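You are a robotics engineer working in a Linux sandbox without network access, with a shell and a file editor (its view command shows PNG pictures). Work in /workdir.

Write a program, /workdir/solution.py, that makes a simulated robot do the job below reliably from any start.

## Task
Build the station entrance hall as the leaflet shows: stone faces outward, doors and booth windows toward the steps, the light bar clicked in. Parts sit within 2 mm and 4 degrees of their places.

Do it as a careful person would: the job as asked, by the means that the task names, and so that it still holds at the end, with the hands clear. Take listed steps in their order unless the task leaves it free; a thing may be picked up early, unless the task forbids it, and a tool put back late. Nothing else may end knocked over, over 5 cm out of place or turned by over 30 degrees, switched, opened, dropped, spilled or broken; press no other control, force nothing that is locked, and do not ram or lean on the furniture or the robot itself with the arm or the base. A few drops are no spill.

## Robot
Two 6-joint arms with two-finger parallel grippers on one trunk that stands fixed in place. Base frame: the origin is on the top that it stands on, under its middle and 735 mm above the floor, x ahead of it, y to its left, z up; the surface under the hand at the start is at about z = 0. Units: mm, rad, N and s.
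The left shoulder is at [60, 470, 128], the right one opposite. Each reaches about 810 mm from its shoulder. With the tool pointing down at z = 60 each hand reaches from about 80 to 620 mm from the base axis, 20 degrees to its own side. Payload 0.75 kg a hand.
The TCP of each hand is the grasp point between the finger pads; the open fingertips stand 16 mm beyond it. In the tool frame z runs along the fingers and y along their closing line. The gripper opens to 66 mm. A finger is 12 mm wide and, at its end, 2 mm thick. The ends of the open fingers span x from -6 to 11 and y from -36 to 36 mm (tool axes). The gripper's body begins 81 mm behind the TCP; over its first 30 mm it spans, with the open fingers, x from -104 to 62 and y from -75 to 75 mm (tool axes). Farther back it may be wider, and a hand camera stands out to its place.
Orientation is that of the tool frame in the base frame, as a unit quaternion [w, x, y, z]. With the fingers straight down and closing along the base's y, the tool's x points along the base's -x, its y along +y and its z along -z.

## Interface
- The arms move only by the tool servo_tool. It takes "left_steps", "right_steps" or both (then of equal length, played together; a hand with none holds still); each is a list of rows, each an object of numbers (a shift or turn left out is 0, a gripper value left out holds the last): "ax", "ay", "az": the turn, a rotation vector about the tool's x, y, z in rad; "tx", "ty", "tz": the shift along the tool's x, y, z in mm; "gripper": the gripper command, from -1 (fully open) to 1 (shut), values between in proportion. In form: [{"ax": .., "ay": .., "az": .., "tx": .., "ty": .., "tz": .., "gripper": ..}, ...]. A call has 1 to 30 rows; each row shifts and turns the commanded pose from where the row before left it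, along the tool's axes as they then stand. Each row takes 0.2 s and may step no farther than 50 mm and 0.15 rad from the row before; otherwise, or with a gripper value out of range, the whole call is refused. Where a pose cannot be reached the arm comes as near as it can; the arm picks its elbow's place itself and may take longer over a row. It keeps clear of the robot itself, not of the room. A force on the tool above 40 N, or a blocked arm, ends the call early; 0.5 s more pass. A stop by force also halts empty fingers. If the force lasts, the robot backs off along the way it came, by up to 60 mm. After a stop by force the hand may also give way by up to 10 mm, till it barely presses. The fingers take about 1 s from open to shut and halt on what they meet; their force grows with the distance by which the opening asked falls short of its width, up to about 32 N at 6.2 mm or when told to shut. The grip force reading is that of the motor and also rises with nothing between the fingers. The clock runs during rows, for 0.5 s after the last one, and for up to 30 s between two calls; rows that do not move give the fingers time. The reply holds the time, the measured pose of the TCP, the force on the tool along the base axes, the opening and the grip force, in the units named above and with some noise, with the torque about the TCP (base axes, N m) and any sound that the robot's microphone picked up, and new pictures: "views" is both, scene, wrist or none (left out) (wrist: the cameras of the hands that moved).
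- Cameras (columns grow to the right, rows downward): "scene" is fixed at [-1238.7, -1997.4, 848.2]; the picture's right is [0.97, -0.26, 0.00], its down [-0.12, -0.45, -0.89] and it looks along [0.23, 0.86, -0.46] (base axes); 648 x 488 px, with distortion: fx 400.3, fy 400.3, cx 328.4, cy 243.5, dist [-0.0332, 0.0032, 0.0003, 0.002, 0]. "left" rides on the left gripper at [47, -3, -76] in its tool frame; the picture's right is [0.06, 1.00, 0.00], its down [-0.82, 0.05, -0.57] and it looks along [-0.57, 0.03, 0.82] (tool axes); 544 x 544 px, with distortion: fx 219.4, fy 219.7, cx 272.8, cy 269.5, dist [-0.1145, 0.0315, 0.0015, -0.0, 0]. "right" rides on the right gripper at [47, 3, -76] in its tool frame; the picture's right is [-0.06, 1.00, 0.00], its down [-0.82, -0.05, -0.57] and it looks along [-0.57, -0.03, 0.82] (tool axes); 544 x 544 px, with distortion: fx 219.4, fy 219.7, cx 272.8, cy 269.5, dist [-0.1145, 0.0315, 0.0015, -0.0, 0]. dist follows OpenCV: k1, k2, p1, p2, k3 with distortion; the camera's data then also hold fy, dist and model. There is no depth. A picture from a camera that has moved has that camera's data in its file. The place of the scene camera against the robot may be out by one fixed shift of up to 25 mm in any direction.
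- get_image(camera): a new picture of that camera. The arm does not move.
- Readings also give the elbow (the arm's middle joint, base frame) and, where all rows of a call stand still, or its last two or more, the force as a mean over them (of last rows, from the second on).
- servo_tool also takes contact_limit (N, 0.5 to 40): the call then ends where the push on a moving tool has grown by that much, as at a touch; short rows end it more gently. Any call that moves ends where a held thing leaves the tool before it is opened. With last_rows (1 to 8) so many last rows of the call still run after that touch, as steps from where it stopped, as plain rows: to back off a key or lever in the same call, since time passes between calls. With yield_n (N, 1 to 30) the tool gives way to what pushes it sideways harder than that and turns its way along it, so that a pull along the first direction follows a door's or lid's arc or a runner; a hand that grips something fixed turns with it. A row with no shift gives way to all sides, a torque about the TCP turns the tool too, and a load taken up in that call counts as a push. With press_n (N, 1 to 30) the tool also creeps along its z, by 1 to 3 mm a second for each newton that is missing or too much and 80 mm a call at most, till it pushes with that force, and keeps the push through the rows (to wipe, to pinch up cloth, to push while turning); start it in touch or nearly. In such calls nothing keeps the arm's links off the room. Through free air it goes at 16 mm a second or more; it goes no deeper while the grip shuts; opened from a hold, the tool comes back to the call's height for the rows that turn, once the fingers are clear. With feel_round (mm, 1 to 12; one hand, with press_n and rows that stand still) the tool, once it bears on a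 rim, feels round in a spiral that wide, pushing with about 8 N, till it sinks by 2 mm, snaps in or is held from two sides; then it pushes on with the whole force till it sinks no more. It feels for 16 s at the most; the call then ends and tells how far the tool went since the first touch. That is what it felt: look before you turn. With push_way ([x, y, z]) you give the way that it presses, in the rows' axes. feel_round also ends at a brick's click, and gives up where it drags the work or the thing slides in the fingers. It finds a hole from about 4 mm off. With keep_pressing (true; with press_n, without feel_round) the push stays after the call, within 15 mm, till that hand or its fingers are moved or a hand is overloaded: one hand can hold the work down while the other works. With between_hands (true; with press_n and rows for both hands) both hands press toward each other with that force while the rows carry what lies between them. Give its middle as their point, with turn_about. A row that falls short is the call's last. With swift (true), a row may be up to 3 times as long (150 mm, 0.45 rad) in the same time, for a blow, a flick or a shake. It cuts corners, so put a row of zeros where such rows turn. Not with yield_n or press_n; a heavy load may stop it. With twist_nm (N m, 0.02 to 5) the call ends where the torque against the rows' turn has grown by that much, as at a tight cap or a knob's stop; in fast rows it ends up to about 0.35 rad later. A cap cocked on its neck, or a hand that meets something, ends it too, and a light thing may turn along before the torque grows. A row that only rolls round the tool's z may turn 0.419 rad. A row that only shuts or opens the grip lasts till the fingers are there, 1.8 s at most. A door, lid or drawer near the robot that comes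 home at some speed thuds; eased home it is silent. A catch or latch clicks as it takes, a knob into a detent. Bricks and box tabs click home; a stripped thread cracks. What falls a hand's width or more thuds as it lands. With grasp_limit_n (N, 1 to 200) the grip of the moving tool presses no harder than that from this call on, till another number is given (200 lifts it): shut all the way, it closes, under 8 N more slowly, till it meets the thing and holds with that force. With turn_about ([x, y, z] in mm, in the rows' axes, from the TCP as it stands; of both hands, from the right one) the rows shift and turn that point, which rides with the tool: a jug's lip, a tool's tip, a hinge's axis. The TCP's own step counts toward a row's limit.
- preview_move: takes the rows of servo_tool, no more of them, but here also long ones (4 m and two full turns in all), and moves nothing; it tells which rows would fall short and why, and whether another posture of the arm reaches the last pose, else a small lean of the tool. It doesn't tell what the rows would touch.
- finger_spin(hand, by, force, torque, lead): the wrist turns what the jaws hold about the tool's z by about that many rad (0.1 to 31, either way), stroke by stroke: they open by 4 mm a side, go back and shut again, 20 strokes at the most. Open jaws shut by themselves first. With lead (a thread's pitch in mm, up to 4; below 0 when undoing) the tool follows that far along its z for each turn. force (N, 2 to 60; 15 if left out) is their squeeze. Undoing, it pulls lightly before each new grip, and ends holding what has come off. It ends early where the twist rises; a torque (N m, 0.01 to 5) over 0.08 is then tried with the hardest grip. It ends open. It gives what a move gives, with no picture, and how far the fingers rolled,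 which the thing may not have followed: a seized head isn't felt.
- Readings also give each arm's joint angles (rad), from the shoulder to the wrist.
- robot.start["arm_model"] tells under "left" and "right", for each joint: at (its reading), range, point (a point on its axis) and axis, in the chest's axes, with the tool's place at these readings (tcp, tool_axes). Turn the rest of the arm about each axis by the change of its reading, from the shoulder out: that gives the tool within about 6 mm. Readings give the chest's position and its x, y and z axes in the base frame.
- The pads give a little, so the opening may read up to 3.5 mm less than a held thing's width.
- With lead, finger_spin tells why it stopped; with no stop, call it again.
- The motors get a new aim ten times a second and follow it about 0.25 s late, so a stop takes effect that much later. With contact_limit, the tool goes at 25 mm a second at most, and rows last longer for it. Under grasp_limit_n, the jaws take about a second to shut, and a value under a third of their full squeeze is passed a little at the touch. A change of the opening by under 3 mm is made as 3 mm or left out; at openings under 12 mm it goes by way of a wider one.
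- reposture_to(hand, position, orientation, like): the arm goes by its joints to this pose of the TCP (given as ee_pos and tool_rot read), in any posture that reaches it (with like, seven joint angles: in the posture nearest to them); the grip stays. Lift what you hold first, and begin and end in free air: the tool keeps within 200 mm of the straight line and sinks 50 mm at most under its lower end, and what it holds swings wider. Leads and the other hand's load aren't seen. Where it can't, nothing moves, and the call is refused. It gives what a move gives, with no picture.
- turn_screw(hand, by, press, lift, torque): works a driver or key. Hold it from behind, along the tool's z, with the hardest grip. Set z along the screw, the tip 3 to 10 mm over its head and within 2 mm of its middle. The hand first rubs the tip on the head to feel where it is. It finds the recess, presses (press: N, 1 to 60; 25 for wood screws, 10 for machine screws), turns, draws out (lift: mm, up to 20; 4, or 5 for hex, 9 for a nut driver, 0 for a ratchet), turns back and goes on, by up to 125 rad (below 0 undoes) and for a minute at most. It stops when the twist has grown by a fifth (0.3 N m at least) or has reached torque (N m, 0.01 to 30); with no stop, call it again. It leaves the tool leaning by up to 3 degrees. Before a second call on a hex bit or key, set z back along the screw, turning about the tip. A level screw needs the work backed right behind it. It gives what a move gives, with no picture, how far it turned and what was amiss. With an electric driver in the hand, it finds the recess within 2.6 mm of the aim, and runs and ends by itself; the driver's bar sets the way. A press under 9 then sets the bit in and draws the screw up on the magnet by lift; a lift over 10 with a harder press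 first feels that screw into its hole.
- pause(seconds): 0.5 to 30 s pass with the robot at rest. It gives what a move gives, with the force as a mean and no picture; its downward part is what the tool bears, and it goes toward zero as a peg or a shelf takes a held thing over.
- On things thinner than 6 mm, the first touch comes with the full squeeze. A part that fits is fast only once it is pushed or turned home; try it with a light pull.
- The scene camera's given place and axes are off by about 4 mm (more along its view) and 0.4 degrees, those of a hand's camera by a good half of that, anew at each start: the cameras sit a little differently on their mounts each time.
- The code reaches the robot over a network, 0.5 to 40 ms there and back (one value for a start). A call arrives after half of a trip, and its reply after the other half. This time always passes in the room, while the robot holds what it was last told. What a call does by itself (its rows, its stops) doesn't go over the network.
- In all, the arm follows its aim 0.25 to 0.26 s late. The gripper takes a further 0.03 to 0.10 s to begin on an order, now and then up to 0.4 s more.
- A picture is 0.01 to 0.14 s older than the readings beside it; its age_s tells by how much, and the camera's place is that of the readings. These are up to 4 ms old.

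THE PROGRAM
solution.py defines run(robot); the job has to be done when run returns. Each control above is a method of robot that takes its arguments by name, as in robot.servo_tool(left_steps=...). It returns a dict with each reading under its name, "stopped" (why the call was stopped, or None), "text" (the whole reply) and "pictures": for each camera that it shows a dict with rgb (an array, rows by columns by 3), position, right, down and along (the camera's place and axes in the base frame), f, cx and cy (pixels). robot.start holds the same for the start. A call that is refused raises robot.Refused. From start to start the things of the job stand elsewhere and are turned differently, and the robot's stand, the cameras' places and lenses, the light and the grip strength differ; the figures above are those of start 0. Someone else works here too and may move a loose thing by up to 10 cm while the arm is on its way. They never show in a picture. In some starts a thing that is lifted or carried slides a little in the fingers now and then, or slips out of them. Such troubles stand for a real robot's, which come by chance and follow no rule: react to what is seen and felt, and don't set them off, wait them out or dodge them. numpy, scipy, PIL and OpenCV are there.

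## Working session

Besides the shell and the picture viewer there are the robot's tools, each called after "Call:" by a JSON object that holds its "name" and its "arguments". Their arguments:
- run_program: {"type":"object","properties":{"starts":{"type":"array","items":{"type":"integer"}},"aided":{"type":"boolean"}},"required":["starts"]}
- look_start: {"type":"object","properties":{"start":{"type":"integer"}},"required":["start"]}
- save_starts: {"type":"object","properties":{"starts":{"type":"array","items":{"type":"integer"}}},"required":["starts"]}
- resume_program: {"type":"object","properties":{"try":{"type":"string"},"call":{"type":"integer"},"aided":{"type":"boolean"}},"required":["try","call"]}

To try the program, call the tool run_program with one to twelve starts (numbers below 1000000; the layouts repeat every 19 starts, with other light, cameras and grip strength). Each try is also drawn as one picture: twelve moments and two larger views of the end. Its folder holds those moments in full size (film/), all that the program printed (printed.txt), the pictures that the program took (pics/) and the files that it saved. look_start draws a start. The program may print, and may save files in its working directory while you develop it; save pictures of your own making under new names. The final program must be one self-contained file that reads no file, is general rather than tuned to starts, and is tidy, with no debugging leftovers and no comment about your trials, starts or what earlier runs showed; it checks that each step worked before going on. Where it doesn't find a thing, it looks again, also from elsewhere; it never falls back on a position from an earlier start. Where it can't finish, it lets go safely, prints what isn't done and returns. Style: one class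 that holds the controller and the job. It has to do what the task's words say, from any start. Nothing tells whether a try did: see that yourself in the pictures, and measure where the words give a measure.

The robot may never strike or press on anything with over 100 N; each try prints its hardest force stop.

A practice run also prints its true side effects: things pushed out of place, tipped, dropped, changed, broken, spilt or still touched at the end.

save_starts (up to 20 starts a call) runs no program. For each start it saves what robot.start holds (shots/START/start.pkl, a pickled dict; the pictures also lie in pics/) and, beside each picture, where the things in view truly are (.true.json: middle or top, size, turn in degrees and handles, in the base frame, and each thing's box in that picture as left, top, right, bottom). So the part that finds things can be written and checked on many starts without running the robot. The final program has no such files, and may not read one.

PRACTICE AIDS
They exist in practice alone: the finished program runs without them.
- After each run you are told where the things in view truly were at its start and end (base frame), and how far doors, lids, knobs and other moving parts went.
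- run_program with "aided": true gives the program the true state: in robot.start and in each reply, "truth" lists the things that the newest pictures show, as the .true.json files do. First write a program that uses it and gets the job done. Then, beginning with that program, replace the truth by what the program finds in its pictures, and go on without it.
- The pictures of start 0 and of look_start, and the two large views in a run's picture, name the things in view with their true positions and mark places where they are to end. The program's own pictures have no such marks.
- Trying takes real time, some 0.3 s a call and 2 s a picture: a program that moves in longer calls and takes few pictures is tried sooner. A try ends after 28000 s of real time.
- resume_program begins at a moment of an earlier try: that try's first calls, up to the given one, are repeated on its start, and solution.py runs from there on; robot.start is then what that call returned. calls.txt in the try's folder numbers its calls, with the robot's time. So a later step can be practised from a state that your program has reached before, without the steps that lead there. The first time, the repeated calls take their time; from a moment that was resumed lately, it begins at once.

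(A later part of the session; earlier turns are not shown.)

```bash
cd /workdir && cat src/d_vision.py src/d_vision2.py
```

```text
# -------------------------------------------------------------------- vision

COLUMNS = 544
LIGHTS = ((0.35, 0.75), (0.55, 1), (0.9, 1.05))  # on upright and on level faces: dim, usual, bright
SPAN = 8.0  # so many pixels along an edge count as one measurement


def project(lens, points):
    """The pixels of points given in the camera's frame."""
    fx, fy, cx, cy, k1, k2, p1, p2 = lens
    z = np.maximum(points[..., 2], 1e-3)
    x, y = points[..., 0] / z, points[..., 1] / z
    r = np.minimum(x * x + y * y, 9)
    g = 1 + r * (k1 + k2 * r)
    return np.stack([fx * (x * g + 2 * p1 * x * y + p2 * (r + 2 * x * x)) + cx,
                     fy * (y * g + p1 * (r + 2 * y * y) + 2 * p2 * x * y) + cy], -1)


def rays_of(lens, pixels):
    rays = np.concatenate([(pixels - lens[2:4]) / lens[:2], np.ones_like(pixels[..., :1])], -1)
    for _ in range(20):
        rays[..., :2] -= 0.9 * (project(lens, rays) - pixels) / lens[:2]
    return rays / np.linalg.norm(rays, axis=-1, keepdims=True)


def pick(image, pixels):
    pixels = pixels.astype(np.float32)
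    return cv2.remap(image, pixels[..., 0], pixels[..., 1], cv2.INTER_CUBIC,
                     borderMode=cv2.BORDER_REPLICATE).astype(np.float32)


def outline(view, thing, others):
    """The edge points of a body that should show in a view, with their expected contrast."""
    s, M = thing.shape, inverse(view.T) @ thing.T
    P = carry(M, s.points)
    front1, front2 = (((n @ M[:3, :3].T) * P).sum(1) < 0 for n in (s.n1, s.n2))
    uv = project(view.lens, P)
    k = np.flatnonzero(((front1 != front2) | (front1 & ((s.n1 * s.n2).sum(1) < 0.8))) & (P[:, 2] > 10)
                       & (uv.min(1) > 5) & (uv[:, 0] < COLUMNS - 6) & (uv[:, 1] < 440))
    P, uv, along = P[k], uv[k], s.along[k] @ M[:3, :3].T
    tangent = (project(view.lens, P + 0.1 * along) - uv) / 0.1
    length = np.linalg.norm(tangent, axis=1) + 1e-9
    normal = tangent[:, ::-1] * (-1, 1) / length[:, None]
    side = np.cross(P, along)
    side /= np.linalg.norm(side, axis=1, keepdims=True) + 1e-9
    rate = ((project(view.lens, P + 0.2 * side) - uv) * normal).sum(1, keepdims=True) / 0.2 + 1e-9
    probes = np.vstack([P + side / rate * d for d in (-1, 1, 0, -4, 4)])
    distance = np.linalg.norm(probes, axis=1)
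    bodies = [thing] + [b for b in others if b is not thing] + view.screens
    rays = probes / distance[:, None] @ view.T[:3, :3].T
    hit = cast(bodies, view.T[:3, 3], rays)
    reach, who, stuff, distance, slant = (a.reshape(5, -1) for a in (*hit[:3], distance, -(rays * hit[3]).sum(1)))
    dim, usual, bright = (shade(hit[2], hit[3], light).reshape(5, len(k), 3) for light in LIGHTS)
    contrast = usual[1] - usual[0]
    ok = ((reach[2] > distance[2] - 0.6) & (stuff != HIDDEN).all(0) & (who[:2] == 0).any(0)
          & ((who[:2] != 0).any(0) | (slant[:2] > 0.2).all(0)) & (length > 0.2) & (np.abs(contrast).max(1) > 12)
          & ((who[:2] == 0) | (reach[:2] > distance[2] - 1.5)).all(0))
    extremes = np.where((stuff[0] == stuff[1])[:, None], contrast, [dim[1] - bright[0], bright[1] - dim[0]])
    extremes *= (stuff[:2] != ANY).all(0)[:, None]
    return Record(view=view, thing=thing, index=k[ok], points=s.points[k[ok]], uv=uv[ok],
                  normal=normal[ok], extremes=extremes[:, ok], gain=(side * rate)[ok], depth=P[ok, 2],
                  span=np.minimum(length[ok], SPAN) / SPAN)


def find_edges(line, reach, count=4):
    """Adds to an outline the offsets and strengths of the edges found across it."""
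    steps = np.arange(-reach - 1.5, reach + 1.6, 0.5)
    across = line.uv[:, None] + steps[:, None] * line.normal[:, None]
    tangent = line.normal[:, None, ::-1] * (1, -1)
    profile = sum(pick(line.view.image, across + s * tangent) for s in (-1, 0, 1)) / 3
    light = (np.maximum(profile, 0) / 255) ** 2.2
    after, before = light[:, 3:] + light[:, 2:-1], light[:, 1:-2] + light[:, :-3]
    slope = np.linalg.norm(after - before, axis=2) * (np.einsum('nkc,enc->enk', after - before, line.extremes) >= 0).any(0)
    a, b, c = slope[:, :-2], slope[:, 1:-1], slope[:, 2:]
    strength = b * 58 * ((after + before).mean(2)[:, 1:-1] / 4 + 0.004) ** -0.545
    strength *= (b > a) & (b >= c) & (strength > 5)
    place = steps[2:-3] + 0.25 + 0.25 * np.clip((a - c) / np.minimum(a - 2 * b + c, -1e-6), -2, 2)
    best = np.argsort(-strength, 1)[:, :count]
    line.offsets = np.take_along_axis(place, best, 1)
    line.strengths = np.minimum(np.abs(np.take_along_axis(strength, best, 1)), 60) ** 1.5
    return line


def agreement(line, M, sigma):
    """Each outline point's miss in pixels and its weight, with the body at M in the camera."""
    P = carry(M, line.points)
    miss = line.offsets - ((line.gain * P).sum(1) * line.depth / P[:, 2])[:, None]
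    weight = line.strengths * np.exp(-0.5 * (miss / sigma) ** 2)
    total = weight.sum(1)
    return (weight * miss).sum(1) / (total + 1e-9), total / (total + 40)


def leverage(line, item):
    """How far a nudge of the line's body, or of its view, moves each point across the outline."""
    P, g = carry(line.thing.T, line.points), line.gain @ line.view.T[:3, :3].T
    return np.c_[g, np.cross(P - item.T[:3, 3], g)] * (1 if item is line.thing else -1)


def fit(views, things, others):
    """Moves the views, and the things that are free, till outlines and pictures agree.

    The search across the outlines begins as wide as the poses are in doubt and then narrows. Each view
    and thing gets the count of its measurements, the share of them that were found, and its covariance.
    """
    free = [item for item in views + things if item.info is not None]
    slot = {id(item): slice(6 * i, 6 * i + 6) for i, item in enumerate(free)}
    world = list({id(b): b for b in things + others}.values())
    for scale in (1, 0.4, 0.16, 0.06):
        lines = [line for view in views for thing in things for line in [outline(view, thing, world)] if len(line.uv)]
        for line in lines:
            line.free = [item for item in (line.thing, line.view) if item.info is not None]
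            spread = sum(((J @ np.linalg.inv(item.info)) * J).sum(1).mean()
                         for item in line.free for J in [leverage(line, item)])
            line.sigma = scale * min(np.sqrt(spread), 7)
            find_edges(line, max(round(2 * line.sigma), 3))
        for shrink in (1, 0.75, 0.55):
            H, pull = np.zeros((6 * len(free),) * 2), np.zeros(6 * len(free))
            for item in free:
                H[slot[id(item)], slot[id(item)]] = item.info
                pull[slot[id(item)]] = item.info @ offset(item.prior, item.T)
            for line in lines:
                sigma = max(line.sigma, 1.3) * shrink
                line.miss, line.weight = agreement(line, inverse(line.view.T) @ line.thing.T, sigma)
                J = np.zeros((len(line.uv), len(pull)))
                for item in line.free:
                    J[:, slot[id(item)]] = leverage(line, item)
                weighted = J.T * line.span * line.weight / sigma ** 2
                H += weighted @ J
                pull += weighted @ line.miss
            step = np.linalg.solve(H, pull)
            for item in free:
                item.T = nudge(item.T, step[slot[id(item)]])
        if all(line.sigma <= 1.3 for line in lines):
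            break
    spread = np.linalg.inv(H)
    for item in views + things:
        own = [line for line in lines if item is line.thing or item is line.view]
        item.count = sum(line.span.sum() for line in own)
        item.share = sum(line.span @ line.weight for line in own) / max(item.count, 1)
        item.spread = spread[slot[id(item)], slot[id(item)]] if item.info is not None else None
    return lines

# Searching goes by colour: a pose scores where its pixels fit the part better than they fit
# what is known to stand there. Colours are binned by red/green, blue/green and brightness.

TONE_LOW, TONE_STEP, TONE_BINS = np.array([-0.9, -0.9, 2.5]), np.array([0.03, 0.03, 0.1]), (60, 42, 32)
STRANGE = 5.0
ROWS = 400
# What is known is rendered in cells of two by two pixels; CELLS holds each pixel's cell.
CELL_CENTRES = np.stack(np.meshgrid(np.arange(0.5, COLUMNS, 2), np.arange(0.5, ROWS, 2)), -1).reshape(-1, 2)
CELLS = (np.arange(ROWS)[:, None] // 2 * (COLUMNS // 2) + np.arange(COLUMNS) // 2).ravel()


def tone(rgb):
    r, g, b = np.moveaxis(np.log(rgb + 4.0), -1, 0)
    return np.stack([r - g, b - g, (r + g + b) / 3], -1)


def greenest(rgb):
    """The colour of the greenest tenth of a picture."""
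    pixels = cv2.resize(rgb[:ROWS], None, fx=1 / 8, fy=1 / 8, interpolation=cv2.INTER_AREA).reshape(-1, 3)
    return np.median(pixels[np.argsort(tone(pixels)[:, 0])[len(pixels) // 30:len(pixels) // 7]], 0)


def facing(normal_z):
    return (normal_z > 0.25).astype(int) + (normal_z > 0.7)


def oddness_table():
    """How odd each binned colour is for each stuff, on an upright, a sloping and a level face."""
    tones = TONE_LOW + (np.indices(TONE_BINS).reshape(3, -1).T + 0.5) * TONE_STEP
    table = np.zeros((len(COLOURS), 3, len(tones)), np.float32)
    for stuff, (level, shadow) in product(range(len(COLOURS)), enumerate((1, 0.45, 0))):
        usual = tone(COLOURS[stuff])
        hue = 0.035 + 0.03 * shadow + 0.13 * np.abs(usual[:2]).max() + 0.05 * max(4.5 - usual[2], 0)
        miss = tones - usual - shadow * np.array([0.01, -0.08, -0.66])
        miss /= np.c_[np.full((len(miss), 2), hue), np.where(miss[:, 2] < 0, 0.45, 0.2 + 0.15 * shadow)]
        table[stuff, level] = np.minimum(2.5 * np.log1p((miss ** 2).sum(1) / 3) + 0.5 * shadow, STRANGE)
    table[ANY] = 1.5
    return table


ODDNESS = oddness_table()


def digest(view, bodies):
    """Renders the known bodies into a view and bins its colours, freed of their cast."""
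    view.rays = (rays_of(view.lens, CELL_CENTRES) @ view.T[:3, :3].T).astype(np.float32)
    view.reach = np.full(len(view.rays), np.inf, np.float32)
    view.stuff, view.level = np.zeros((2, len(view.rays)), np.int8)
    paint(view, view.screens + bodies)
    tones = tone(view.image[:ROWS])
    plain = np.isin(view.stuff, (MAT, TABLE))
    tints = (tones[::2, ::2].reshape(-1, 3) - tone(COLOURS)[view.stuff])[plain]
    tints = tints[(np.abs(tints) < (0.2, 0.16, 0.6)).all(1)]
    tones -= np.median(tints, 0) + (0, 0, 0.02) if len(tints) > 2000 else 0
    view.bins = np.ravel_multi_index(np.moveaxis(((tones - TONE_LOW) / TONE_STEP).astype(int), -1, 0),
                                     TONE_BINS, 'clip').ravel().astype(np.int32)


def paint(view, bodies):
    reach, _, stuff, normal = cast(bodies, view.T[:3, 3], view.rays)
    k = reach < view.reach
    view.reach[k], view.stuff[k], view.level[k] = reach[k], stuff[k], facing(normal[k, 2])
    view.odd = None


def sight(view, points):
    """The pixel's index for points in the camera's frame, and whether nothing known hides them."""
    u, v = np.moveaxis((project(view.lens.astype(np.float32), points) + 0.5).astype(int), -1, 0)
    inside = (points[..., 2] > 10) & (u >= 0) & (u < COLUMNS) & (v >= 0) & (v < ROWS)
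    pixel = (v * COLUMNS + u) * inside
    distance = np.sqrt(np.einsum('...i,...i', points, points))
    return pixel, inside & (distance < view.reach[CELLS[pixel]] + 6), distance


def oddness(view):
    """How odd each pixel is for the known bodies at it or next to it, lit or in shadow."""
    if view.odd is None:
        view.odd, width = STRANGE, COLUMNS // 2
        for step in (0, -1, 1, -width, width):
            cell = np.clip(CELLS + step, 0, len(view.stuff) - 1)
            lit, shaded = (ODDNESS[view.stuff[cell], level, view.bins] for level in (view.level[cell], 0))
            view.odd = np.minimum(view.odd, np.minimum(lit, shaded + 0.5) + 0.5 * bool(step))
    return view.odd


def evidence(views, form, poses, thin=1):
    """For each pose of a shape, how much better it explains the views, and its area in them."""
    points, normals, stuffs, areas = (a[::thin] for a in vars(form.skin).values())
    gain, area = np.zeros((2, len(poses)))
    level = facing(poses[:, 2, :3] @ normals.T)
    for view in views:
        M = (inverse(view.T) @ poses).astype(np.float32)
        middle = M[:, :3, :3] @ form.middle + M[:, :3, 3]
        k = np.flatnonzero((middle[:, 2] > 0) & (middle[:, 1] < middle[:, 2]) & ((middle ** 2).sum(1) < 520 ** 2))
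        turn = M[k, :3, :3].transpose(0, 2, 1)
        P = points.astype(np.float32) @ turn + M[k, None, :3, 3]
        pixel, seen, distance = sight(view, P)
        slant = np.maximum(-np.einsum('...i,...i', P, normals.astype(np.float32) @ turn), 0) / distance
        weight = seen * slant * areas * thin * (view.lens[0] / np.maximum(distance, 100)) ** 2
        gain[k] += (weight * (oddness(view)[pixel] - ODDNESS[stuffs, level[k], view.bins[pixel]])).sum(1)
        area[k] += weight.sum(1)
    return gain, area


def promise(views, form, points):
    """How well the colours seen at each point speak for a shape there."""
    best = ODDNESS[np.unique(form.skin.stuffs)].min((0, 1))
    total, count = np.zeros((2, len(points)))
    for view in views:
        pixel, seen, distance = sight(view, carry(inverse(view.T), points).astype(np.float32))
        seen &= distance < 520
        total += seen * (oddness(view)[pixel] - best[view.bins[pixel]] - 1)
        count += seen
    return np.maximum(total / (count + 1.5), 0)


def marks(views, thing):
    """Two votes on a part: that its front is where it is taken to be, and that it has red doors.

    The booth's front has the windows; a wall's stone face has light pediments over the upper windows.
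    """
    if thing.shape is BOOTH:
        return np.subtract(*evidence(views, BOOTH, np.array([thing.T, thing.T @ HALF_TURN]))[0]) / 100, 0
    if 'wall' not in thing.shape.name:
        return 0, 0
    bays, votes = BAYS[np.abs(BAYS) < thing.shape.high[0]], np.zeros(2)
    spots = ((-3, 87.5), (3, 87.5), (-15.3, 87.5), (15.3, 87.5), (-4, 29), (4, 29))
    for view, side in product(views, (-1, 1)):
        M = inverse(view.T) @ thing.T
        P = carry(M, [[(x + dx, 3.2 * side, z) for dx, z in spots] for x in bays])
        _, seen, distance = sight(view, P)
        red, _, light = tone(pick(view.image, project(view.lens, P))).T
        weight = np.maximum(-side * P[:, 0] @ M[:3, 1] / distance[:, 0] - 0.3, 0)
        relief = light[:2].mean(0) - light[2:4].mean(0)
        votes += (-side * (weight * seen[:, :4].all(1)) @ np.clip(relief / 0.06 - 1, -1, 1),
                  (weight * seen[:, 4:].all(1) * (np.abs(bays) < 40)) @ np.clip(red[4:].mean(0) / 0.2 - 1, -1, 1))
    return votes


def spun(poses, turns, form):
    """Poses turned about the shape's middle by rotation vectors in world axes."""
    result = poses.copy()
    result[:, :3, :3] = Rotation.from_rotvec(turns).as_matrix() @ poses[:, :3, :3]
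    result[:, :3, 3] += (poses[:, :3, :3] - result[:, :3, :3]) @ form.middle
    return result


def jittered(poses, spread, random):
    """Poses nudged at random with this covariance."""
    x = random.multivariate_normal(np.zeros(6), spread, len(poses))
    result = poses.copy()
    result[:, :3, :3] = Rotation.from_rotvec(x[:, 3:]).as_matrix() @ poses[:, :3, :3]
    result[:, :3, 3] += x[:, :3]
    return result


def evolve(poses, rate, vary, rounds=14, keep=24):
    """Improves poses by varying the best of them, by less and less; returns the best one."""
    scores = rate(poses, 5)
    poses = poses[np.argsort(-scores)[:keep * 6]]
    scores = rate(poses, 1)
    for scale in np.geomspace(1, 0.12, rounds):
        best = np.argsort(-scores)[:max(int(keep * scale), 5)]
        young = vary(poses[np.resize(best, 130)], scale)
        poses, scores = np.vstack([poses[best], young]), np.r_[scores[best], rate(young, 1)]
    return poses[scores.argmax()]
```

```bash
cd /workdir && cat src/e_control.py src/f_plan.py
```

```text
# ---------------------------------------------------------------- controller

# Spreads of an arm's errors: joint zeros, sag per N m, the shoulder's pose, the camera's mount.
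ARM_SPREADS = np.r_[[3 * DEG] * 6, [0.3 * DEG] * 6, 3, 3, 4, [0.4 * DEG] * 3, [2.5] * 3, [0.3 * DEG] * 3]
# The first sight of the plate fixes the world's frame, so both shoulders may be off together.
COMMON_ERROR = np.zeros((3, 48))
COMMON_ERROR[0, [12, 36]] = COMMON_ERROR[1, [13, 37]] = 40
COMMON_ERROR[2, [17, 41, 36]] = np.array([1, 1, -2 * SHOULDER['left'][1]]) * 5 * DEG
ERROR_PRIOR = np.diag(np.tile(ARM_SPREADS, 2) ** 2) + COMMON_ERROR.T @ COMMON_ERROR
JOINT_LEVERS = np.array([450, 450, 350, 200, 250, 100])
MARGINS = (18, 8)
FAIR, SURE = 0.46, 0.72  # the merits from which a find counts, and from which it is beyond doubt
EASY = 3.0  # the cost below which a grip counts as easy
MOST_SLIDE = 12.0  # a part that has slid farther in the fingers is set down and taken anew
RESERVE = 6.0  # a way must stay allowed if the hand comes this much nearer to its shoulder
SAG = 15.0  # the room that is kept under a carried part, in case it slides
SQUEEZES = {'turret': 13}  # in N, for parts with an edge that would dig into the pads
MODEL_NOISE = np.linalg.inv(tightness(0.25, 0.06))
STIFFNESS = np.array([43, 265, 227, 10, 37, 10]) * 1100.0  # of the joints, in N mm per rad
# How tightly a placed part keeps its pose; how a held one does, if it sits firm and if it has slid.
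SOCKET_SLACK, STOREY_SLACK = tightness((0.35, 0.35, 0.2), (0.6, 0.6, 0.3)), tightness((1.5, 1.5, 0.4), (0.2, 0.2, 0.4))
FIRM, SLID = tightness((1, 0.35, 1), (0.5, 1.5, 0.35)), tightness((4, 0.5, 4), (0.8, 7, 0.5))
PECKS = [0 * X, 0 * X] + [spin(Z * k * 2.4) @ Y * (1 + 0.08 * k) for k in range(14)]
HOMES = {'right': frame((270, -430, 260), downward(0)),
         'left': frame((250, 400, 260), downward(-40 * DEG, 20 * DEG))}
# Where to look for the plate; bearing, slant and distance of the looks at it; spots and bearings of a survey.
PLATE_LOOKS = ((330, -250), (330, -420), (330, -80), (220, -250))
CALIBRATION_LOOKS = {'right': ((0, 10, 330), (60, 20, 290), (120, 0, 270), (170, -15, 270), (60, -20, 280),
                               (-30, 20, 280), (-80, 0, 260)),
                     'left': ((-65, 35, 390), (-45, 45, 370), (-85, 50, 360))}
SURVEYS = {'right': ((250, -480, 0), (440, -470, -30), (130, -280, 60), (120, -80, 60), (270, -30, 30), (430, -40, 60)),
           'left': ((130, 110, -60), (280, 130, -90), (440, 130, -30), (380, 40, -90))}


class Trouble(Exception):
    """A step did not work."""


class Builder:
    """Drives the robot and builds the hall."""

    def __init__(self, robot):
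        self.robot = robot
        self.random = np.random.default_rng(1)
        self.errors, self.doubt, self.fixes = np.zeros(48), ERROR_PRIOR, []
        self.arms = [Record(name=name, slot=slice(24 * i, 24 * i + 24), aim=None, held=None, hold=None, greens=[])
                     for i, name in enumerate(HANDS)]
        self.right, self.left = self.arms
        self.read(robot.start)
        for arm in self.arms:
            picture = robot.start['pictures'][arm.name]
            u, _, v = np.linalg.svd(np.c_[picture['right'], picture['down'], picture['along']])
            arm.mount = inverse(chain(arm.name, arm.q)[0]) @ frame(picture['position'], u @ v)
            arm.lens = np.r_[picture['f'], picture['fy'], picture['cx'], picture['cy'], picture['dist'][:4]]
        self.scenery, self.keep_out = [body(form, frame()) for form in ROOM], [body(UNSEEN, frame())]
        self.plate, self.things, self.views, self.mirages = None, [], [], {}
        self.reserve, self.standard, self.deposits = RESERVE, FAIR, []

    # ---- readings and calibration

    def read(self, reply):
        """Takes in a reply; the joint angles are sharpened by the pose that comes with them."""
        self.reply = reply
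        for arm in self.arms:
            q = np.delete(reply[arm.name + '_joint angles'], 2) * JOINT_SIGNS[arm.name]
            turn = Rotation.from_quat(np.roll(reply[arm.name + '_tool_rot'], -1)).as_matrix()
            T, points, axes = chain(arm.name, q)
            J = jacobian(points, axes, T[:3, 3])
            weighted = J.T @ tightness(0.08, 0.05)
            miss = offset(frame(reply[arm.name + '_ee_pos'], turn), T)
            arm.q = q + np.linalg.solve(weighted @ J + np.eye(6) / 0.0004 ** 2, weighted @ miss)
            arm.aim = arm.q if arm.aim is None else arm.aim
            arm.opening = reply[arm.name + '_grip_width']
            arm.force = np.array(reply[arm.name + '_contact_force'])
            if arm.held is not None:
                arm.held.T = self.tool(arm) @ arm.hold

    def shoulder_error(self, arm):
        return nudge(frame(SHOULDER[arm.name]), self.errors[arm.slot][12:18]) @ frame(-SHOULDER[arm.name])

    def joint_error(self, arm, q):
        return self.errors[arm.slot][:6] + self.errors[arm.slot][6:12] * gravity_torques(arm.name, q)

    def tool(self, arm, q=None):
        """Where the tool truly is at these joint readings."""
        q = arm.q if q is None else q
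        return self.shoulder_error(arm) @ chain(arm.name, q + self.joint_error(arm, q))[0]

    def eye(self, arm):
        """The camera's pose in the tool's frame."""
        return nudge(arm.mount, self.errors[arm.slot][18:])

    def readings_for(self, arm, T, limits=EASY_RANGE):
        """The joint readings at which the tool is truly at T, or None out of range."""
        q = joints_of(arm.name, inverse(self.shoulder_error(arm)) @ T)
        if q is None:
            return None
        q = q - self.joint_error(arm, q - self.joint_error(arm, q))
        q[5] = (q[5] + np.pi) % (2 * np.pi) - np.pi
        return q if ((q > limits[0]) & (q < limits[1])).all() else None

    def camera(self, arm, q):
        """The camera's pose at these readings and how it depends on the arm's errors."""
        B = self.shoulder_error(arm)
        T, points, axes = chain(arm.name, q + self.joint_error(arm, q))
        T = B @ T
        C = T @ self.eye(arm)
        J = jacobian(carry(B, points), axes @ B[:3, :3].T, C[:3, 3])
        rates = np.zeros((6, len(self.errors)))
        rates[:, arm.slot] = np.hstack([J, J * gravity_torques(arm.name, q), lever(SHOULDER[arm.name], C),
                                        np.kron(np.eye(2), T[:3, :3])])
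        return C, rates

    def learn(self, view):
        """Refits the arms' errors, given one more view whose true pose has been found."""
        seen = np.linalg.inv(view.spread) - view.info
        place = nudge(view.T, np.linalg.solve(seen + 1e-4 * np.eye(6), view.info @ offset(view.T, view.prior)))
        self.fixes.append((view.arm, view.q, place, np.linalg.solve(np.eye(6) + seen @ MODEL_NOISE, seen)))
        early = sum(arm is view.arm for arm, *_ in self.fixes) < 6
        for _ in range(3 if early else 1):
            H = np.linalg.inv(ERROR_PRIOR)
            pull = -H @ self.errors
            for arm, q, T, info in self.fixes:
                C, J = self.camera(arm, q)
                miss = offset(T, C)
                weighted = J.T @ info / (1 if early else 1 + miss @ info @ miss / 60)
                H, pull = H + weighted @ J, pull + weighted @ miss
            self.doubt = np.linalg.inv(H)
            self.errors = self.errors + self.doubt @ pull
        for fixture in self.scenery[1:len(ROOM)]:
            fixture.T = self.shoulder_error(self.right)

    def blank(self, arm, q):
        """The view that an arm's camera has at these readings, still without a picture."""
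        C, J = self.camera(arm, q)
        screens = [b for each in self.arms for b in self.limbs(each, q if each is arm else each.q, each.opening)]
        return Record(arm=arm, q=q, lens=arm.lens, T=C, prior=C, screens=screens,
                      info=np.linalg.inv(J @ self.doubt @ J.T + 4 * MODEL_NOISE))

    def snap(self, arm):
        """A view with its picture. Each camera's gains are set by the mat, which fills much of its first ones."""
        view = self.blank(arm, arm.q)
        rgb = self.robot.get_image(camera=arm.name)['pictures'][arm.name]['rgb']
        arm.greens = (arm.greens + [greenest(rgb)])[:5]
        lack = np.log(1.05 * COLOURS[MAT] / np.maximum(np.median(arm.greens, 0), 1))
        view.image = np.minimum(rgb * np.exp(lack - np.clip(lack, -0.08, 0.08)) + 0.5, 255).astype(np.uint8)
        return view

    # ---- motion

    def rows(self, arm, poses, stretch=1):
        """The steps of the tool that lead its command through these poses."""
        rows, T = [], chain(arm.name, arm.aim)[0]
        for pose in poses:
            way = offset(pose, T)
            n = int(max(np.linalg.norm(way[:3]) / 48, np.linalg.norm(way[3:]) / 0.145) / stretch) + 1
            for _ in range(n):
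                row = np.r_[way[:3] @ T[:3, :3], way[3:] @ T[:3, :3]] / n
                rows.append(dict(zip(('tx', 'ty', 'tz', 'ax', 'ay', 'az'), row.tolist())))
                T = nudge(T, way / n)
        return rows

    def send(self, arm, aims, rest=0, **options):
        """Plays joint aims as rows; returns why the robot stopped early, if it did."""
        rows = self.rows(arm, [chain(arm.name, aim)[0] for aim in aims])
        rows += [{'tz': 0.0}] * rest
        for i in range(0, len(rows), 30):
            self.read(self.robot.servo_tool(**{arm.name + '_steps': rows[i:i + 30]}, **options))
            if 'out of reach' in self.reply['text']:
                arm.aim = arm.q + FRICTION_MIDDLE
                raise Trouble('the arm fell short')
            if self.reply['stopped']:
                break
        arm.aim = aims[-1] if len(aims) else arm.aim
        return self.reply['stopped']

    def follow(self, arm, path, rest=0, touching=False, **options):
        """Leads the joints along a path of readings, each ahead by the lag that friction causes."""
        aims, at, aim, lead = [], arm.q, arm.aim, arm.aim - arm.q
        for q in path:
            moves = np.abs(q - at) > 0.05 * DEG
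            lead = np.where(moves, FRICTION_MIDDLE + np.sign(q - at) * FRICTION_BAND, lead)
            aim, at = np.where(moves, q + lead, aim), np.where(moves, q, at)
            aims.append(aim)
        stopped = self.send(arm, aims, rest, **options)
        if stopped:
            arm.aim = arm.q + FRICTION_MIDDLE
        elif not touching:
            lag = arm.aim - arm.q
            lag = np.where(moves, lag + 0.6 * (lead - lag), lag)
            arm.aim = arm.q + np.clip(lag, FRICTION_MIDDLE - 1.3 * FRICTION_BAND,
                                      FRICTION_MIDDLE + 1.3 * FRICTION_BAND)
        return stopped

    def straight(self, arm, start, goal, step=30):
        """The readings along a straight way of the tool, or None where they leave the range."""
        way = offset(goal, start)
        n = int(max(np.linalg.norm(way[:3]) / step, np.linalg.norm(way[3:]) / (step * 0.004))) + 1
        path = [self.readings_for(arm, nudge(start, way * (i + 1) / n), FULL_RANGE) for i in range(n)]
        return None if any(q is None for q in path) else path

    def glide(self, arm, goal, step=30, **options):
        path = self.straight(arm, self.tool(arm), goal, step)
        if path is None:
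            raise Trouble('a pose is out of reach')
        return self.follow(arm, path, **options)

    def grip(self, arm, opening, **options):
        order = float(np.clip(1 - opening / 33, -1, 1))
        self.read(self.robot.servo_tool(**{arm.name + '_steps': [{'gripper': order}]}, **options))


    # ---- planning

    def limbs(self, arm, q, opening):
        """The hand and the forearm as bodies, at these readings."""
        B = self.shoulder_error(arm)
        T, points, axes = chain(arm.name, q + self.joint_error(arm, q))
        forearm = frame(points[3], np.c_[np.cross(axes[4], axes[3]), axes[4], axes[3]])
        return hand_bodies(B @ T, opening) + [body(LOWER_ARM, B @ forearm)]

    def obstacles(self, arm, but=None, things=None):
        other = self.other(arm)
        return (self.scenery + self.keep_out + self.limbs(other, other.q, other.opening)
                + [thing for thing in things or self.things if thing is not but and thing is not arm.held])

    def room(self, arm, path, sag=0):
        """The clearance of the arm, and of what it holds even if that slides down by sag, at these readings."""
        clouds = []
        for q in path:
            bodies = self.limbs(arm, q, arm.opening)
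            load = carry(bodies[0].T @ arm.hold, arm.held.shape.probes) if arm.held else np.zeros((0, 3))
            clouds.append(np.vstack([cloud(bodies), load, load[::2] - Z * sag]))
        return clearance(np.array(clouds), self.obstacles(arm))

    def leg(self, arm, a, b, margin, sag):
        """Readings from one stop to the next, closer together where it is tight; None if it is too tight.

        From an end to a stop above it the tool only has to keep its clearance, and if the arm is long enough,
        it rises before it bends aside.
        """
        path = np.linspace(a.q, b.q, int(np.abs(b.q - a.q) @ JOINT_LEVERS / 22) + 2)
        if a.end is b.end:
            rise = a.rise + b.rise
            bend = [self.readings_for(arm, shifted(a.end, rise * (t ** 2.5, t ** 2.5, t)), FULL_RANGE)
                    for t in np.linspace(0, 1, int(np.abs(rise).sum() / 9) + 2)]
            if all(q is not None for q in bend):
                path = np.array(bend[::-1] if a.rise.any() else bend)
        moves = np.abs(np.diff(path, axis=0))
        way = np.r_[0, np.cumsum(moves @ JOINT_LEVERS)] * (a.end is not b.end)
        need = np.minimum(margin, np.minimum(a.room + 0.15 * way, b.room + 0.15 * (way[-1] - way)) - 1.5)
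        if len(path) > 3 and (self.room(arm, path[3::6], sag) < need[3::6]).any():
            return None
        room = self.room(arm, path, sag)
        if (room < need).any():
            return None
        times = np.maximum(moves @ JOINT_LEVERS / np.clip(3 * room[1:], 20, 75), moves.max(1) / 0.14)
        times = np.r_[0, np.cumsum(times + 1e-6)]
        ticks = np.linspace(0, times[-1], int(times[-1]) + 2)[1:]
        return list(np.array([np.interp(ticks, times, joint) for joint in path.T]).T) + [b.q]

    def routes(self, arm, start, goal, margins, sag):
        """Clear ways between two sets of readings, by way of stops above them; roomy and short ones first."""
        ends, legs = [], {}
        for q in (start, goal):
            T = self.tool(arm, q)
            backs = (0, 70, 150) if nearness(T[:3, 3], SHOULDER[arm.name]) > 270 else (0, -40, -100)
            rises = [Z * up + inward(arm.name, T) * back for up, back in product((25, 70, 120, 190), backs)]
            stops = [Record(q=q, rise=0 * Z, end=T)]
            stops += [Record(q=via, rise=rise, end=T) for rise in rises for via in [self.readings_for(arm, shifted(T, rise))]
                      if via is not None and np.abs(via - q).max() < 1.5]
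            for stop, room in zip(stops, self.room(arm, [stop.q for stop in stops], sag)):
                stop.room = room
            ends.append([stop for stop in stops if stop.q is q or stop.room > 8])
        ways = [[ends[0][0], a, b, ends[1][0]] for a, b in product(*ends)]
        ways.sort(key=lambda way: (np.abs(np.diff([stop.q for stop in way], axis=0)) @ JOINT_LEVERS).sum())
        for margin, way in product(margins, ways):
            pairs = {(id(a), id(b), margin): (a, b, margin) for a, b in zip(way, way[1:]) if a is not b}
            for key in sorted(pairs, key=lambda key: key not in legs):
                if key not in legs:
                    legs[key] = self.leg(arm, *pairs[key], sag)
                if legs[key] is None:
                    break
            else:
                yield [q for key in pairs for q in legs[key]]

    def allowed(self, arm, path):
        """Whether the robot finds that this path from here keeps clear of its own body."""
        picks = np.unique((np.linspace(0, 1, 28) ** 1.3 * (len(path) - 1)).round().astype(int))
        poses = [chain(arm.name, path[i] + FRICTION_MIDDLE)[0] for i in picks]
        poses = [shifted(T, inward(arm.name, T) * min(1.5 * i, self.reserve)) for i, T in enumerate(poses)]
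        rows = self.rows(arm, poses, 20)
        try:
            return 'every row is in reach' in self.robot.preview_move(**{arm.name + '_steps': rows})['text']
        except self.robot.Refused:
            return True

    def travel(self, arm, goal, then=()):
        """Takes the arm to these readings by a clear way; False if there is none."""
        demands = [(MARGINS, SAG), ((8, 4), 0)] if arm.held else [(MARGINS, 0)]
        for path in islice((path for demand in demands for path in self.routes(arm, arm.q, goal, *demand)), 3):
            if self.allowed(arm, path + list(then)):
                if self.follow(arm, path):
                    raise Trouble('the arm was stopped on its way: ' + self.reply['stopped'])
                return True
        return False

    def viewpoints(self, arm, target, distances, bearing=None, slants=(0, 20, 40)):
        """Readings from which the hand's camera sees the target, with the camera's place."""
        toward = np.arctan2(*(target - SHOULDER[arm.name])[1::-1])
        for distance, slant, turn in product(distances, slants, (0, -40, 40, -80, 80, -130, 130)):
            R = downward((toward if bearing is None else bearing) + turn * DEG, slant * DEG)
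            sight = np.array([0, -0.55, 1]) / np.hypot(0.55, 1)
            T = frame(target - R @ carry(self.eye(arm), sight * distance), R)
            q = self.readings_for(arm, T)
            if q is not None:
                yield q, carry(T, self.eye(arm)[:3, 3])
```

```bash
cd /workdir && cat src/g_find.py src/h_survey.py
```

```text
    # ---- finding things

    def floor(self, points):
        """The height of the table, the mat or the plate under these points."""
        if self.plate is None:
            return np.full(points.shape[:-1], MAT_TOP)
        heights, local = np.zeros(points.shape[:-1]), carry(inverse(self.plate.T), points)[..., :2]
        for s, top in ((MAT_BOARD, MAT_TOP), (PLATE, PLATE_TOP)):
            heights[((local > s.low[:2]) & (local < s.high[:2])).all(-1)] = top
        return heights

    def grounded(self, form, poses):
        """These poses, raised or lowered till the shape touches the floor."""
        probes = form.probes[::len(form.probes) // 150 + 1]
        points = np.vstack([probes, form.corners]) @ poses[:, :3, :3].transpose(0, 2, 1) + poses[:, None, :3, 3]
        poses[:, 2, 3] -= (points[..., 2] - self.floor(points)).min(1)
        return poses

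    def search(self, views, form, spots, rest, wrong):
        """The pose on the floor near these spots, and away from the wrong places, that best explains the views.

        The shape is tried lying as in the rotation rest and leaning from there; without rest, upright.
        """
        rng, size, n = self.random, form.high - form.low, 1200
        poses = spun(np.tile(frame() if rest is None else frame(R=rest), (n, 1, 1)), rng.uniform(0, 7, (n, 1)) * Z, form)
        inner = form.middle + 0.8 * (rng.choice(form.skin.points, n) - form.middle)
        poses[:, :3, 3] = rng.choice(spots, n) - (poses[:, :3, :3] @ inner[..., None])[..., 0]

        def vary(parents, scale):
            m = len(parents)
            turns = rng.normal(size=(m, 3)) * scale * 12 / (size.max() * 0.4 + 25)
            turns[:, :2] *= 0.6 * (rng.random((m, 1)) < 0.4) * (rest is not None)
            turns[:, 2] += (rng.random(m) < 0.15) * rng.integers(1, 4, m) * np.pi / 2
            young = spun(parents, turns, form)
            young[:, :2, 3] += rng.normal(size=(m, 2)) * rng.random((m, 1)) * scale * (6 + size.max() / 10)
            return self.grounded(form, young)

        def rate(poses, thin):
            middles = poses[:, :3, :3] @ form.middle + poses[:, :3, 3]
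            return evidence(views, form, poses, thin)[0] - 1e6 * (nearness(middles, wrong) < 20)

        return evolve(self.grounded(form, poses), rate, vary)

    def likely_spots(self, views, form, near, wrong):
        """Places on the floor, drawn by how well their colours speak for the shape."""
        spots = np.mgrid[-20:560:5.0, -700:400:5.0, 0:1].reshape(3, -1).T
        spots = spots[(nearness(spots, wrong) > 25) & (near is None or nearness(spots, near) < 20 + max(form.high))]
        if not len(spots):
            return spots
        spots[:, 2] = self.floor(spots)
        hope = np.max([promise(views, form, spots + Z * h) for h in {7, max(0.6 * form.high[2], 7)}], 0) ** 3
        return self.random.choice(spots, 500, p=hope / hope.sum()) if hope.any() else spots[:0]

    def find_plate(self, view):
        """Looks for the base plate in a view, and sets up the work board around it."""
        wrong = []
        digest(view, self.scenery + [body(MAT_EVERYWHERE, frame())])
        for _ in range(4):
            spots = self.likely_spots([view], PLATE, None, wrong)
            if not len(spots):
                break
            T = self.search([view], PLATE, spots, None, wrong)
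            self.plate = body(PLATE, T, place=T)
            self.scenery += [body(form, T) for form in BOARD] + [self.plate]
            if self.align(view) and np.linalg.norm(carry(view.prior @ inverse(view.T), T[:3, 3]) - T[:3, 3]) < 50:
                self.learn(view)
                return True
            view.T = view.prior
            self.plate, self.scenery = None, self.scenery[:len(ROOM)]
            wrong += list(carry(T, np.mgrid[-75:76:25, -50:51:25, 0:1].reshape(3, -1).T))
        return False

    def align(self, view):
        """Finds where a view was truly taken from, by what is known to be in it; False if it can't."""
        spread = np.linalg.inv(view.info)
        doubt = np.sqrt(np.trace(spread[3:, 3:]) + np.trace(spread[:3, :3]) / 300 ** 2)
        known = [self.plate] + [thing for thing in self.things if thing.done or view.arm is self.left]
        if doubt > 1.2 * DEG:
            def vary(parents, scale):
                slips = self.random.multivariate_normal(np.zeros(6), spread, len(parents))
                return np.array([view.T @ inverse(nudge(view.T, x * scale * 0.4)) for x in slips]) @ parents

            blind = Record(**vars(view))
            digest(blind, self.scenery[:len(ROOM) + 1])
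            blind.reach[blind.stuff != HIDDEN] = np.inf
            seeming = evolve(vary(np.tile(self.plate.T, (2500, 1, 1)), 2.5),
                             lambda poses, thin: evidence([blind], PLATE, poses, thin)[0], vary)
            view.T = self.plate.T @ inverse(seeming) @ view.T
            fit([view], [self.plate], self.scenery + self.things)
            fit([view], known, self.scenery + self.things)
        fit([view], known, self.scenery + self.things)
        return view.share > (0.7 if doubt > 1.2 * DEG else 0.6) and view.count > 25

    def register(self, view):
        """Learns from a view where it shows enough of what is known."""
        if self.align(view):
            self.learn(view)
        else:
            view.T = view.prior

    def refine(self, views, thing, info):
        """Fits a loose thing's pose to views that are taken as true."""
        thing.prior, thing.info = thing.T, info
        fit([Record(**dict(vars(view), info=None)) for view in views], [thing], self.scenery + self.things)
        thing.info = None
        if thing.T[2, 2] > np.cos(3 * DEG):
            level = frame(thing.T[:3, 3], spin(Z * heading(thing.T)))
            thing.T = shifted(level, (thing.T[:3, :3] - level[:3, :3]) @ thing.shape.middle)

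    def appraise(self, views, form, T):
        """A part fitted to digested views from this pose, with a merit from 0 to about 1."""
        thing, level = body(form, T, done=False, racked=False), T[2, 2] > 0.9999
        self.refine(views, thing, tightness((4, 4, 1), (0.05, 0.05, 6) if level else 6))
        front, doors = marks(views, thing)
        if front < -0.25 * level:
            thing.T = thing.T @ HALF_TURN
        thing.front = abs(front)
        (gain,), (area,) = evidence(views, form, thing.T[None])
        outlined = thing.share > 0.68 and thing.count > 60 and area > 1500 and gain > 0
        coloured = gain > max((0.5 if form is BAR else 0.9) * area, 300)
        plausible = (outlined or coloured) and (doors > 0) == (form is DOOR_WALL)
        afloat = max(abs(thing.T[2, 3] - self.grounded(form, thing.T[None].copy())[0, 2, 3]) - 3, 0)
        thing.merit = plausible * (thing.share + 0.05 * (gain / (area + 1) - 2) + 0.07 * level - 0.03 * afloat)
        return thing

    def locate(self, views, form, least, guess=None, wrong=()):
        """A part of this shape and at least this merit in the digested views, near the guess if there is one; or None."""
        wrong, near = list(wrong), None if guess is None else carry(guess, form.middle)
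        racks = [self.plate.T @ upright(x, y, MAT_TOP - PLATE_TOP) for w, _, x, y in RACKS
                 if abs(2 * form.high[0] - w) < 1 and form.high[2] > 90]
        tries = []
        for T in sorted(racks, key=lambda T: -evidence(views, form, T[None])[0][0])[:2] if guess is None else [guess]:
            tries.append(self.appraise(views, form, T))
            if tries[-1].merit > (0.45 if guess is None else 0.65) and max(form.high) > 50:
                tries[-1].racked = guess is None
                return tries[-1]
        rests = [spin(v * np.pi / 2) for v in (0 * X, X, 2 * X, Y, -X, -Y)[:{1: 6, 2: 4}.get(form.turns, 3)]]
        for _ in range(3 if near is None and least < SURE else 1):
            spots = self.likely_spots(views, form, near, wrong)
            for rest in ([None] + rests) * bool(len(spots)):
                tries.append(self.appraise(views, form, self.search(views, form, spots, rest, wrong)))
                if tries[-1].merit > 0.8 and near is None:
                    break
            best = max(tries, key=lambda thing: thing.merit, default=None)
            if best is None or best.merit > least:
                return best
            wrong += [carry(thing.T, form.middle) for thing in tries]
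        return None

    # ---- looking

    def other(self, arm):
        return self.left if arm is self.right else self.right

    def go_home(self, arm):
        home = self.readings_for(arm, HOMES[arm.name])
        return np.abs(home - arm.q).max() < 0.1 or self.travel(arm, home)

    def park(self, arm):
        if not self.go_home(arm):
            raise Trouble(f'the {arm.name} arm has no clear way back')

    def look(self, arm, target, distances, bearing=None, slants=(0, 20, 40), apart=(), blockers=()):
        """A view of the target from a free place that is apart from others, or None."""
        self.park(self.other(arm))
        for q, place in self.viewpoints(arm, target, distances, bearing, slants):
            sightline = (target - place) / np.linalg.norm(target - place)
            hidden = cast(blockers, place, sightline[None])[0][0] < sightline @ (target - place)
            if not hidden and nearness(place, apart) > 90 and self.room(arm, [q])[0] > 12 and self.travel(arm, q):
                view = self.snap(arm)
                if self.plate is not None:
                    self.register(view)
                return view
        return None

    def calibrate(self, arm, need):
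        """Looks at the plate from several sides, till the arm's errors are known."""
        looks = CALIBRATION_LOOKS[arm.name]
        for tries, (bearing, slant, distance) in enumerate(looks * 2):
            if tries >= len(looks) and sum(fix[0] is arm for fix in self.fixes) >= need:
                break
            distance += 35 * (tries >= len(looks))
            view = self.look(arm, self.plate.T[:3, 3], distance + np.array([0, 40, 90]), bearing * DEG, (slant, slant + 15))
            self.views += [view] * (view is not None)
        if sum(fix[0] is arm for fix in self.fixes) < need:
            raise Trouble(f'the {arm.name} camera cannot be set against the plate')

    def set_up(self):
        """Finds the plate, calibrates both arms on it, and finds the parts."""
        for x, y in PLATE_LOOKS:
            view = self.look(self.right, np.array([x, y, 0]), (380, 340), 0) if self.plate is None else None
            if view is not None:
                self.find_plate(view)
        if self.plate is None:
            raise Trouble('the base plate is not in sight')
        self.calibrate(self.right, 6)
        self.survey(self.right, 0)
        self.calibrate(self.left, 3)
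        for thing in [thing for thing in self.things if thing.merit < 0.6]:
            self.inspect(thing)
        if self.missing():
            self.survey(self.left, 0)
        self.keep_out = []

    def missing(self):
        """The shapes of the parts that are not accounted for, the largest first."""
        forms = [s.form for s in STEPS]
        for thing in self.things:
            del forms[[form is thing.shape for form in forms].index(True)]
        return sorted(forms, key=lambda form: -form.skin.areas.sum())

    def survey(self, arm, turn):
        """Looks over an arm's side of the table, and takes in the missing parts that show."""
        for x, y, bearing in SURVEYS[arm.name]:
            view = self.look(arm, np.array([x, y, 0]), (280, 320, 370), (bearing + turn) * DEG)
            self.views += [view] * (view is not None)
        self.take_in(self.views)

    def take_in(self, views):
        for view in views:
            digest(view, self.scenery + self.things)
        for least in (SURE, self.standard):
            for form in self.missing():
                thing = self.locate(views, form, least, None, self.mirages.get(form.name, []))
                if thing is not None:
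                    self.things.append(thing)
                    for view in views:
                        paint(view, [thing])

    def forget(self, thing):
        self.things = [other for other in self.things if other is not thing]

    def close_views(self, thing):
        """Two views of a part from close by; the first one of the booth is at its front or back."""
        form, views = thing.shape, []
        middle = carry(thing.T, form.middle)
        distances = np.array([130, 170, 220]) + 0.6 * max(form.high)
        arms = sorted(self.arms, key=lambda arm: nearness(middle, SHOULDER[arm.name]) - 120 * (arm is self.right))
        for arm, slants in ((arms[0], (40, 20, 0) if form is BOOTH else (10, 30, -15)), (arms[0], (-15, 10, 30, 50)),
                            (arms[1], (30, 10, 50))):
            if len(views) < 2:
                face = thing.T[:3, 1] * np.sign(thing.T[:3, 1] @ (middle - SHOULDER[arm.name]))
                bearing = np.arctan2(face[1], face[0]) if form is BOOTH and not views else None
                view = self.look(arm, middle, distances, bearing, slants, [v.T[:3, 3] for v in views],
                                 [other for other in self.things if other is not thing])
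                views += [view] * (view is not None)
        return views

    def inspect(self, thing):
        """Looks at a loose part from close by; returns it as it is found now, or None."""
        form, views = thing.shape, self.close_views(thing)
        self.forget(thing)
        for view in views:
            digest(view, self.scenery + self.things)
        found = self.locate(views, form, self.standard - 0.1 * (thing.merit > 0.55), thing.T) if views else None
        if found is None and views:
            found = self.locate(views, form, self.standard)
        if found is None:
            self.mirages.setdefault(form.name, []).append(carry(thing.T, form.middle))
        else:
            if found.T[:3, 1] @ thing.T[:3, 1] < -0.9 and ('wall' in form.name or found.front < thing.front):
                found.T = found.T @ HALF_TURN
            found.front = max(found.front, thing.front)
            self.things.append(found)
        return found

    def loose(self, form):
        """A loose part of this shape, just seen from close by; the table is searched for it if need be."""
        searches = [(arm, turn) for turn in (0, 50, -50) for arm in self.arms]
        while True:
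            for _ in range(3):
                things = [thing for thing in self.things if thing.shape is form and not thing.done]
                if things:
                    thing = min(things, key=lambda t: (t.racked, nearness(t.T[:3, 3], SHOULDER['right'])))
                    thing = thing if thing.racked else self.inspect(thing)
                    if thing is not None:
                        thing.racked = False
                        return thing
            if not searches:
                self.mirages, self.standard = {}, max(self.standard - 0.05, 0.3)
                raise Trouble(f'the {form.name} is not in sight')
            arm, turn = searches.pop(0)
            self.views = self.views[-8:] * (len(searches) < 5)
            self.survey(arm, turn)
```

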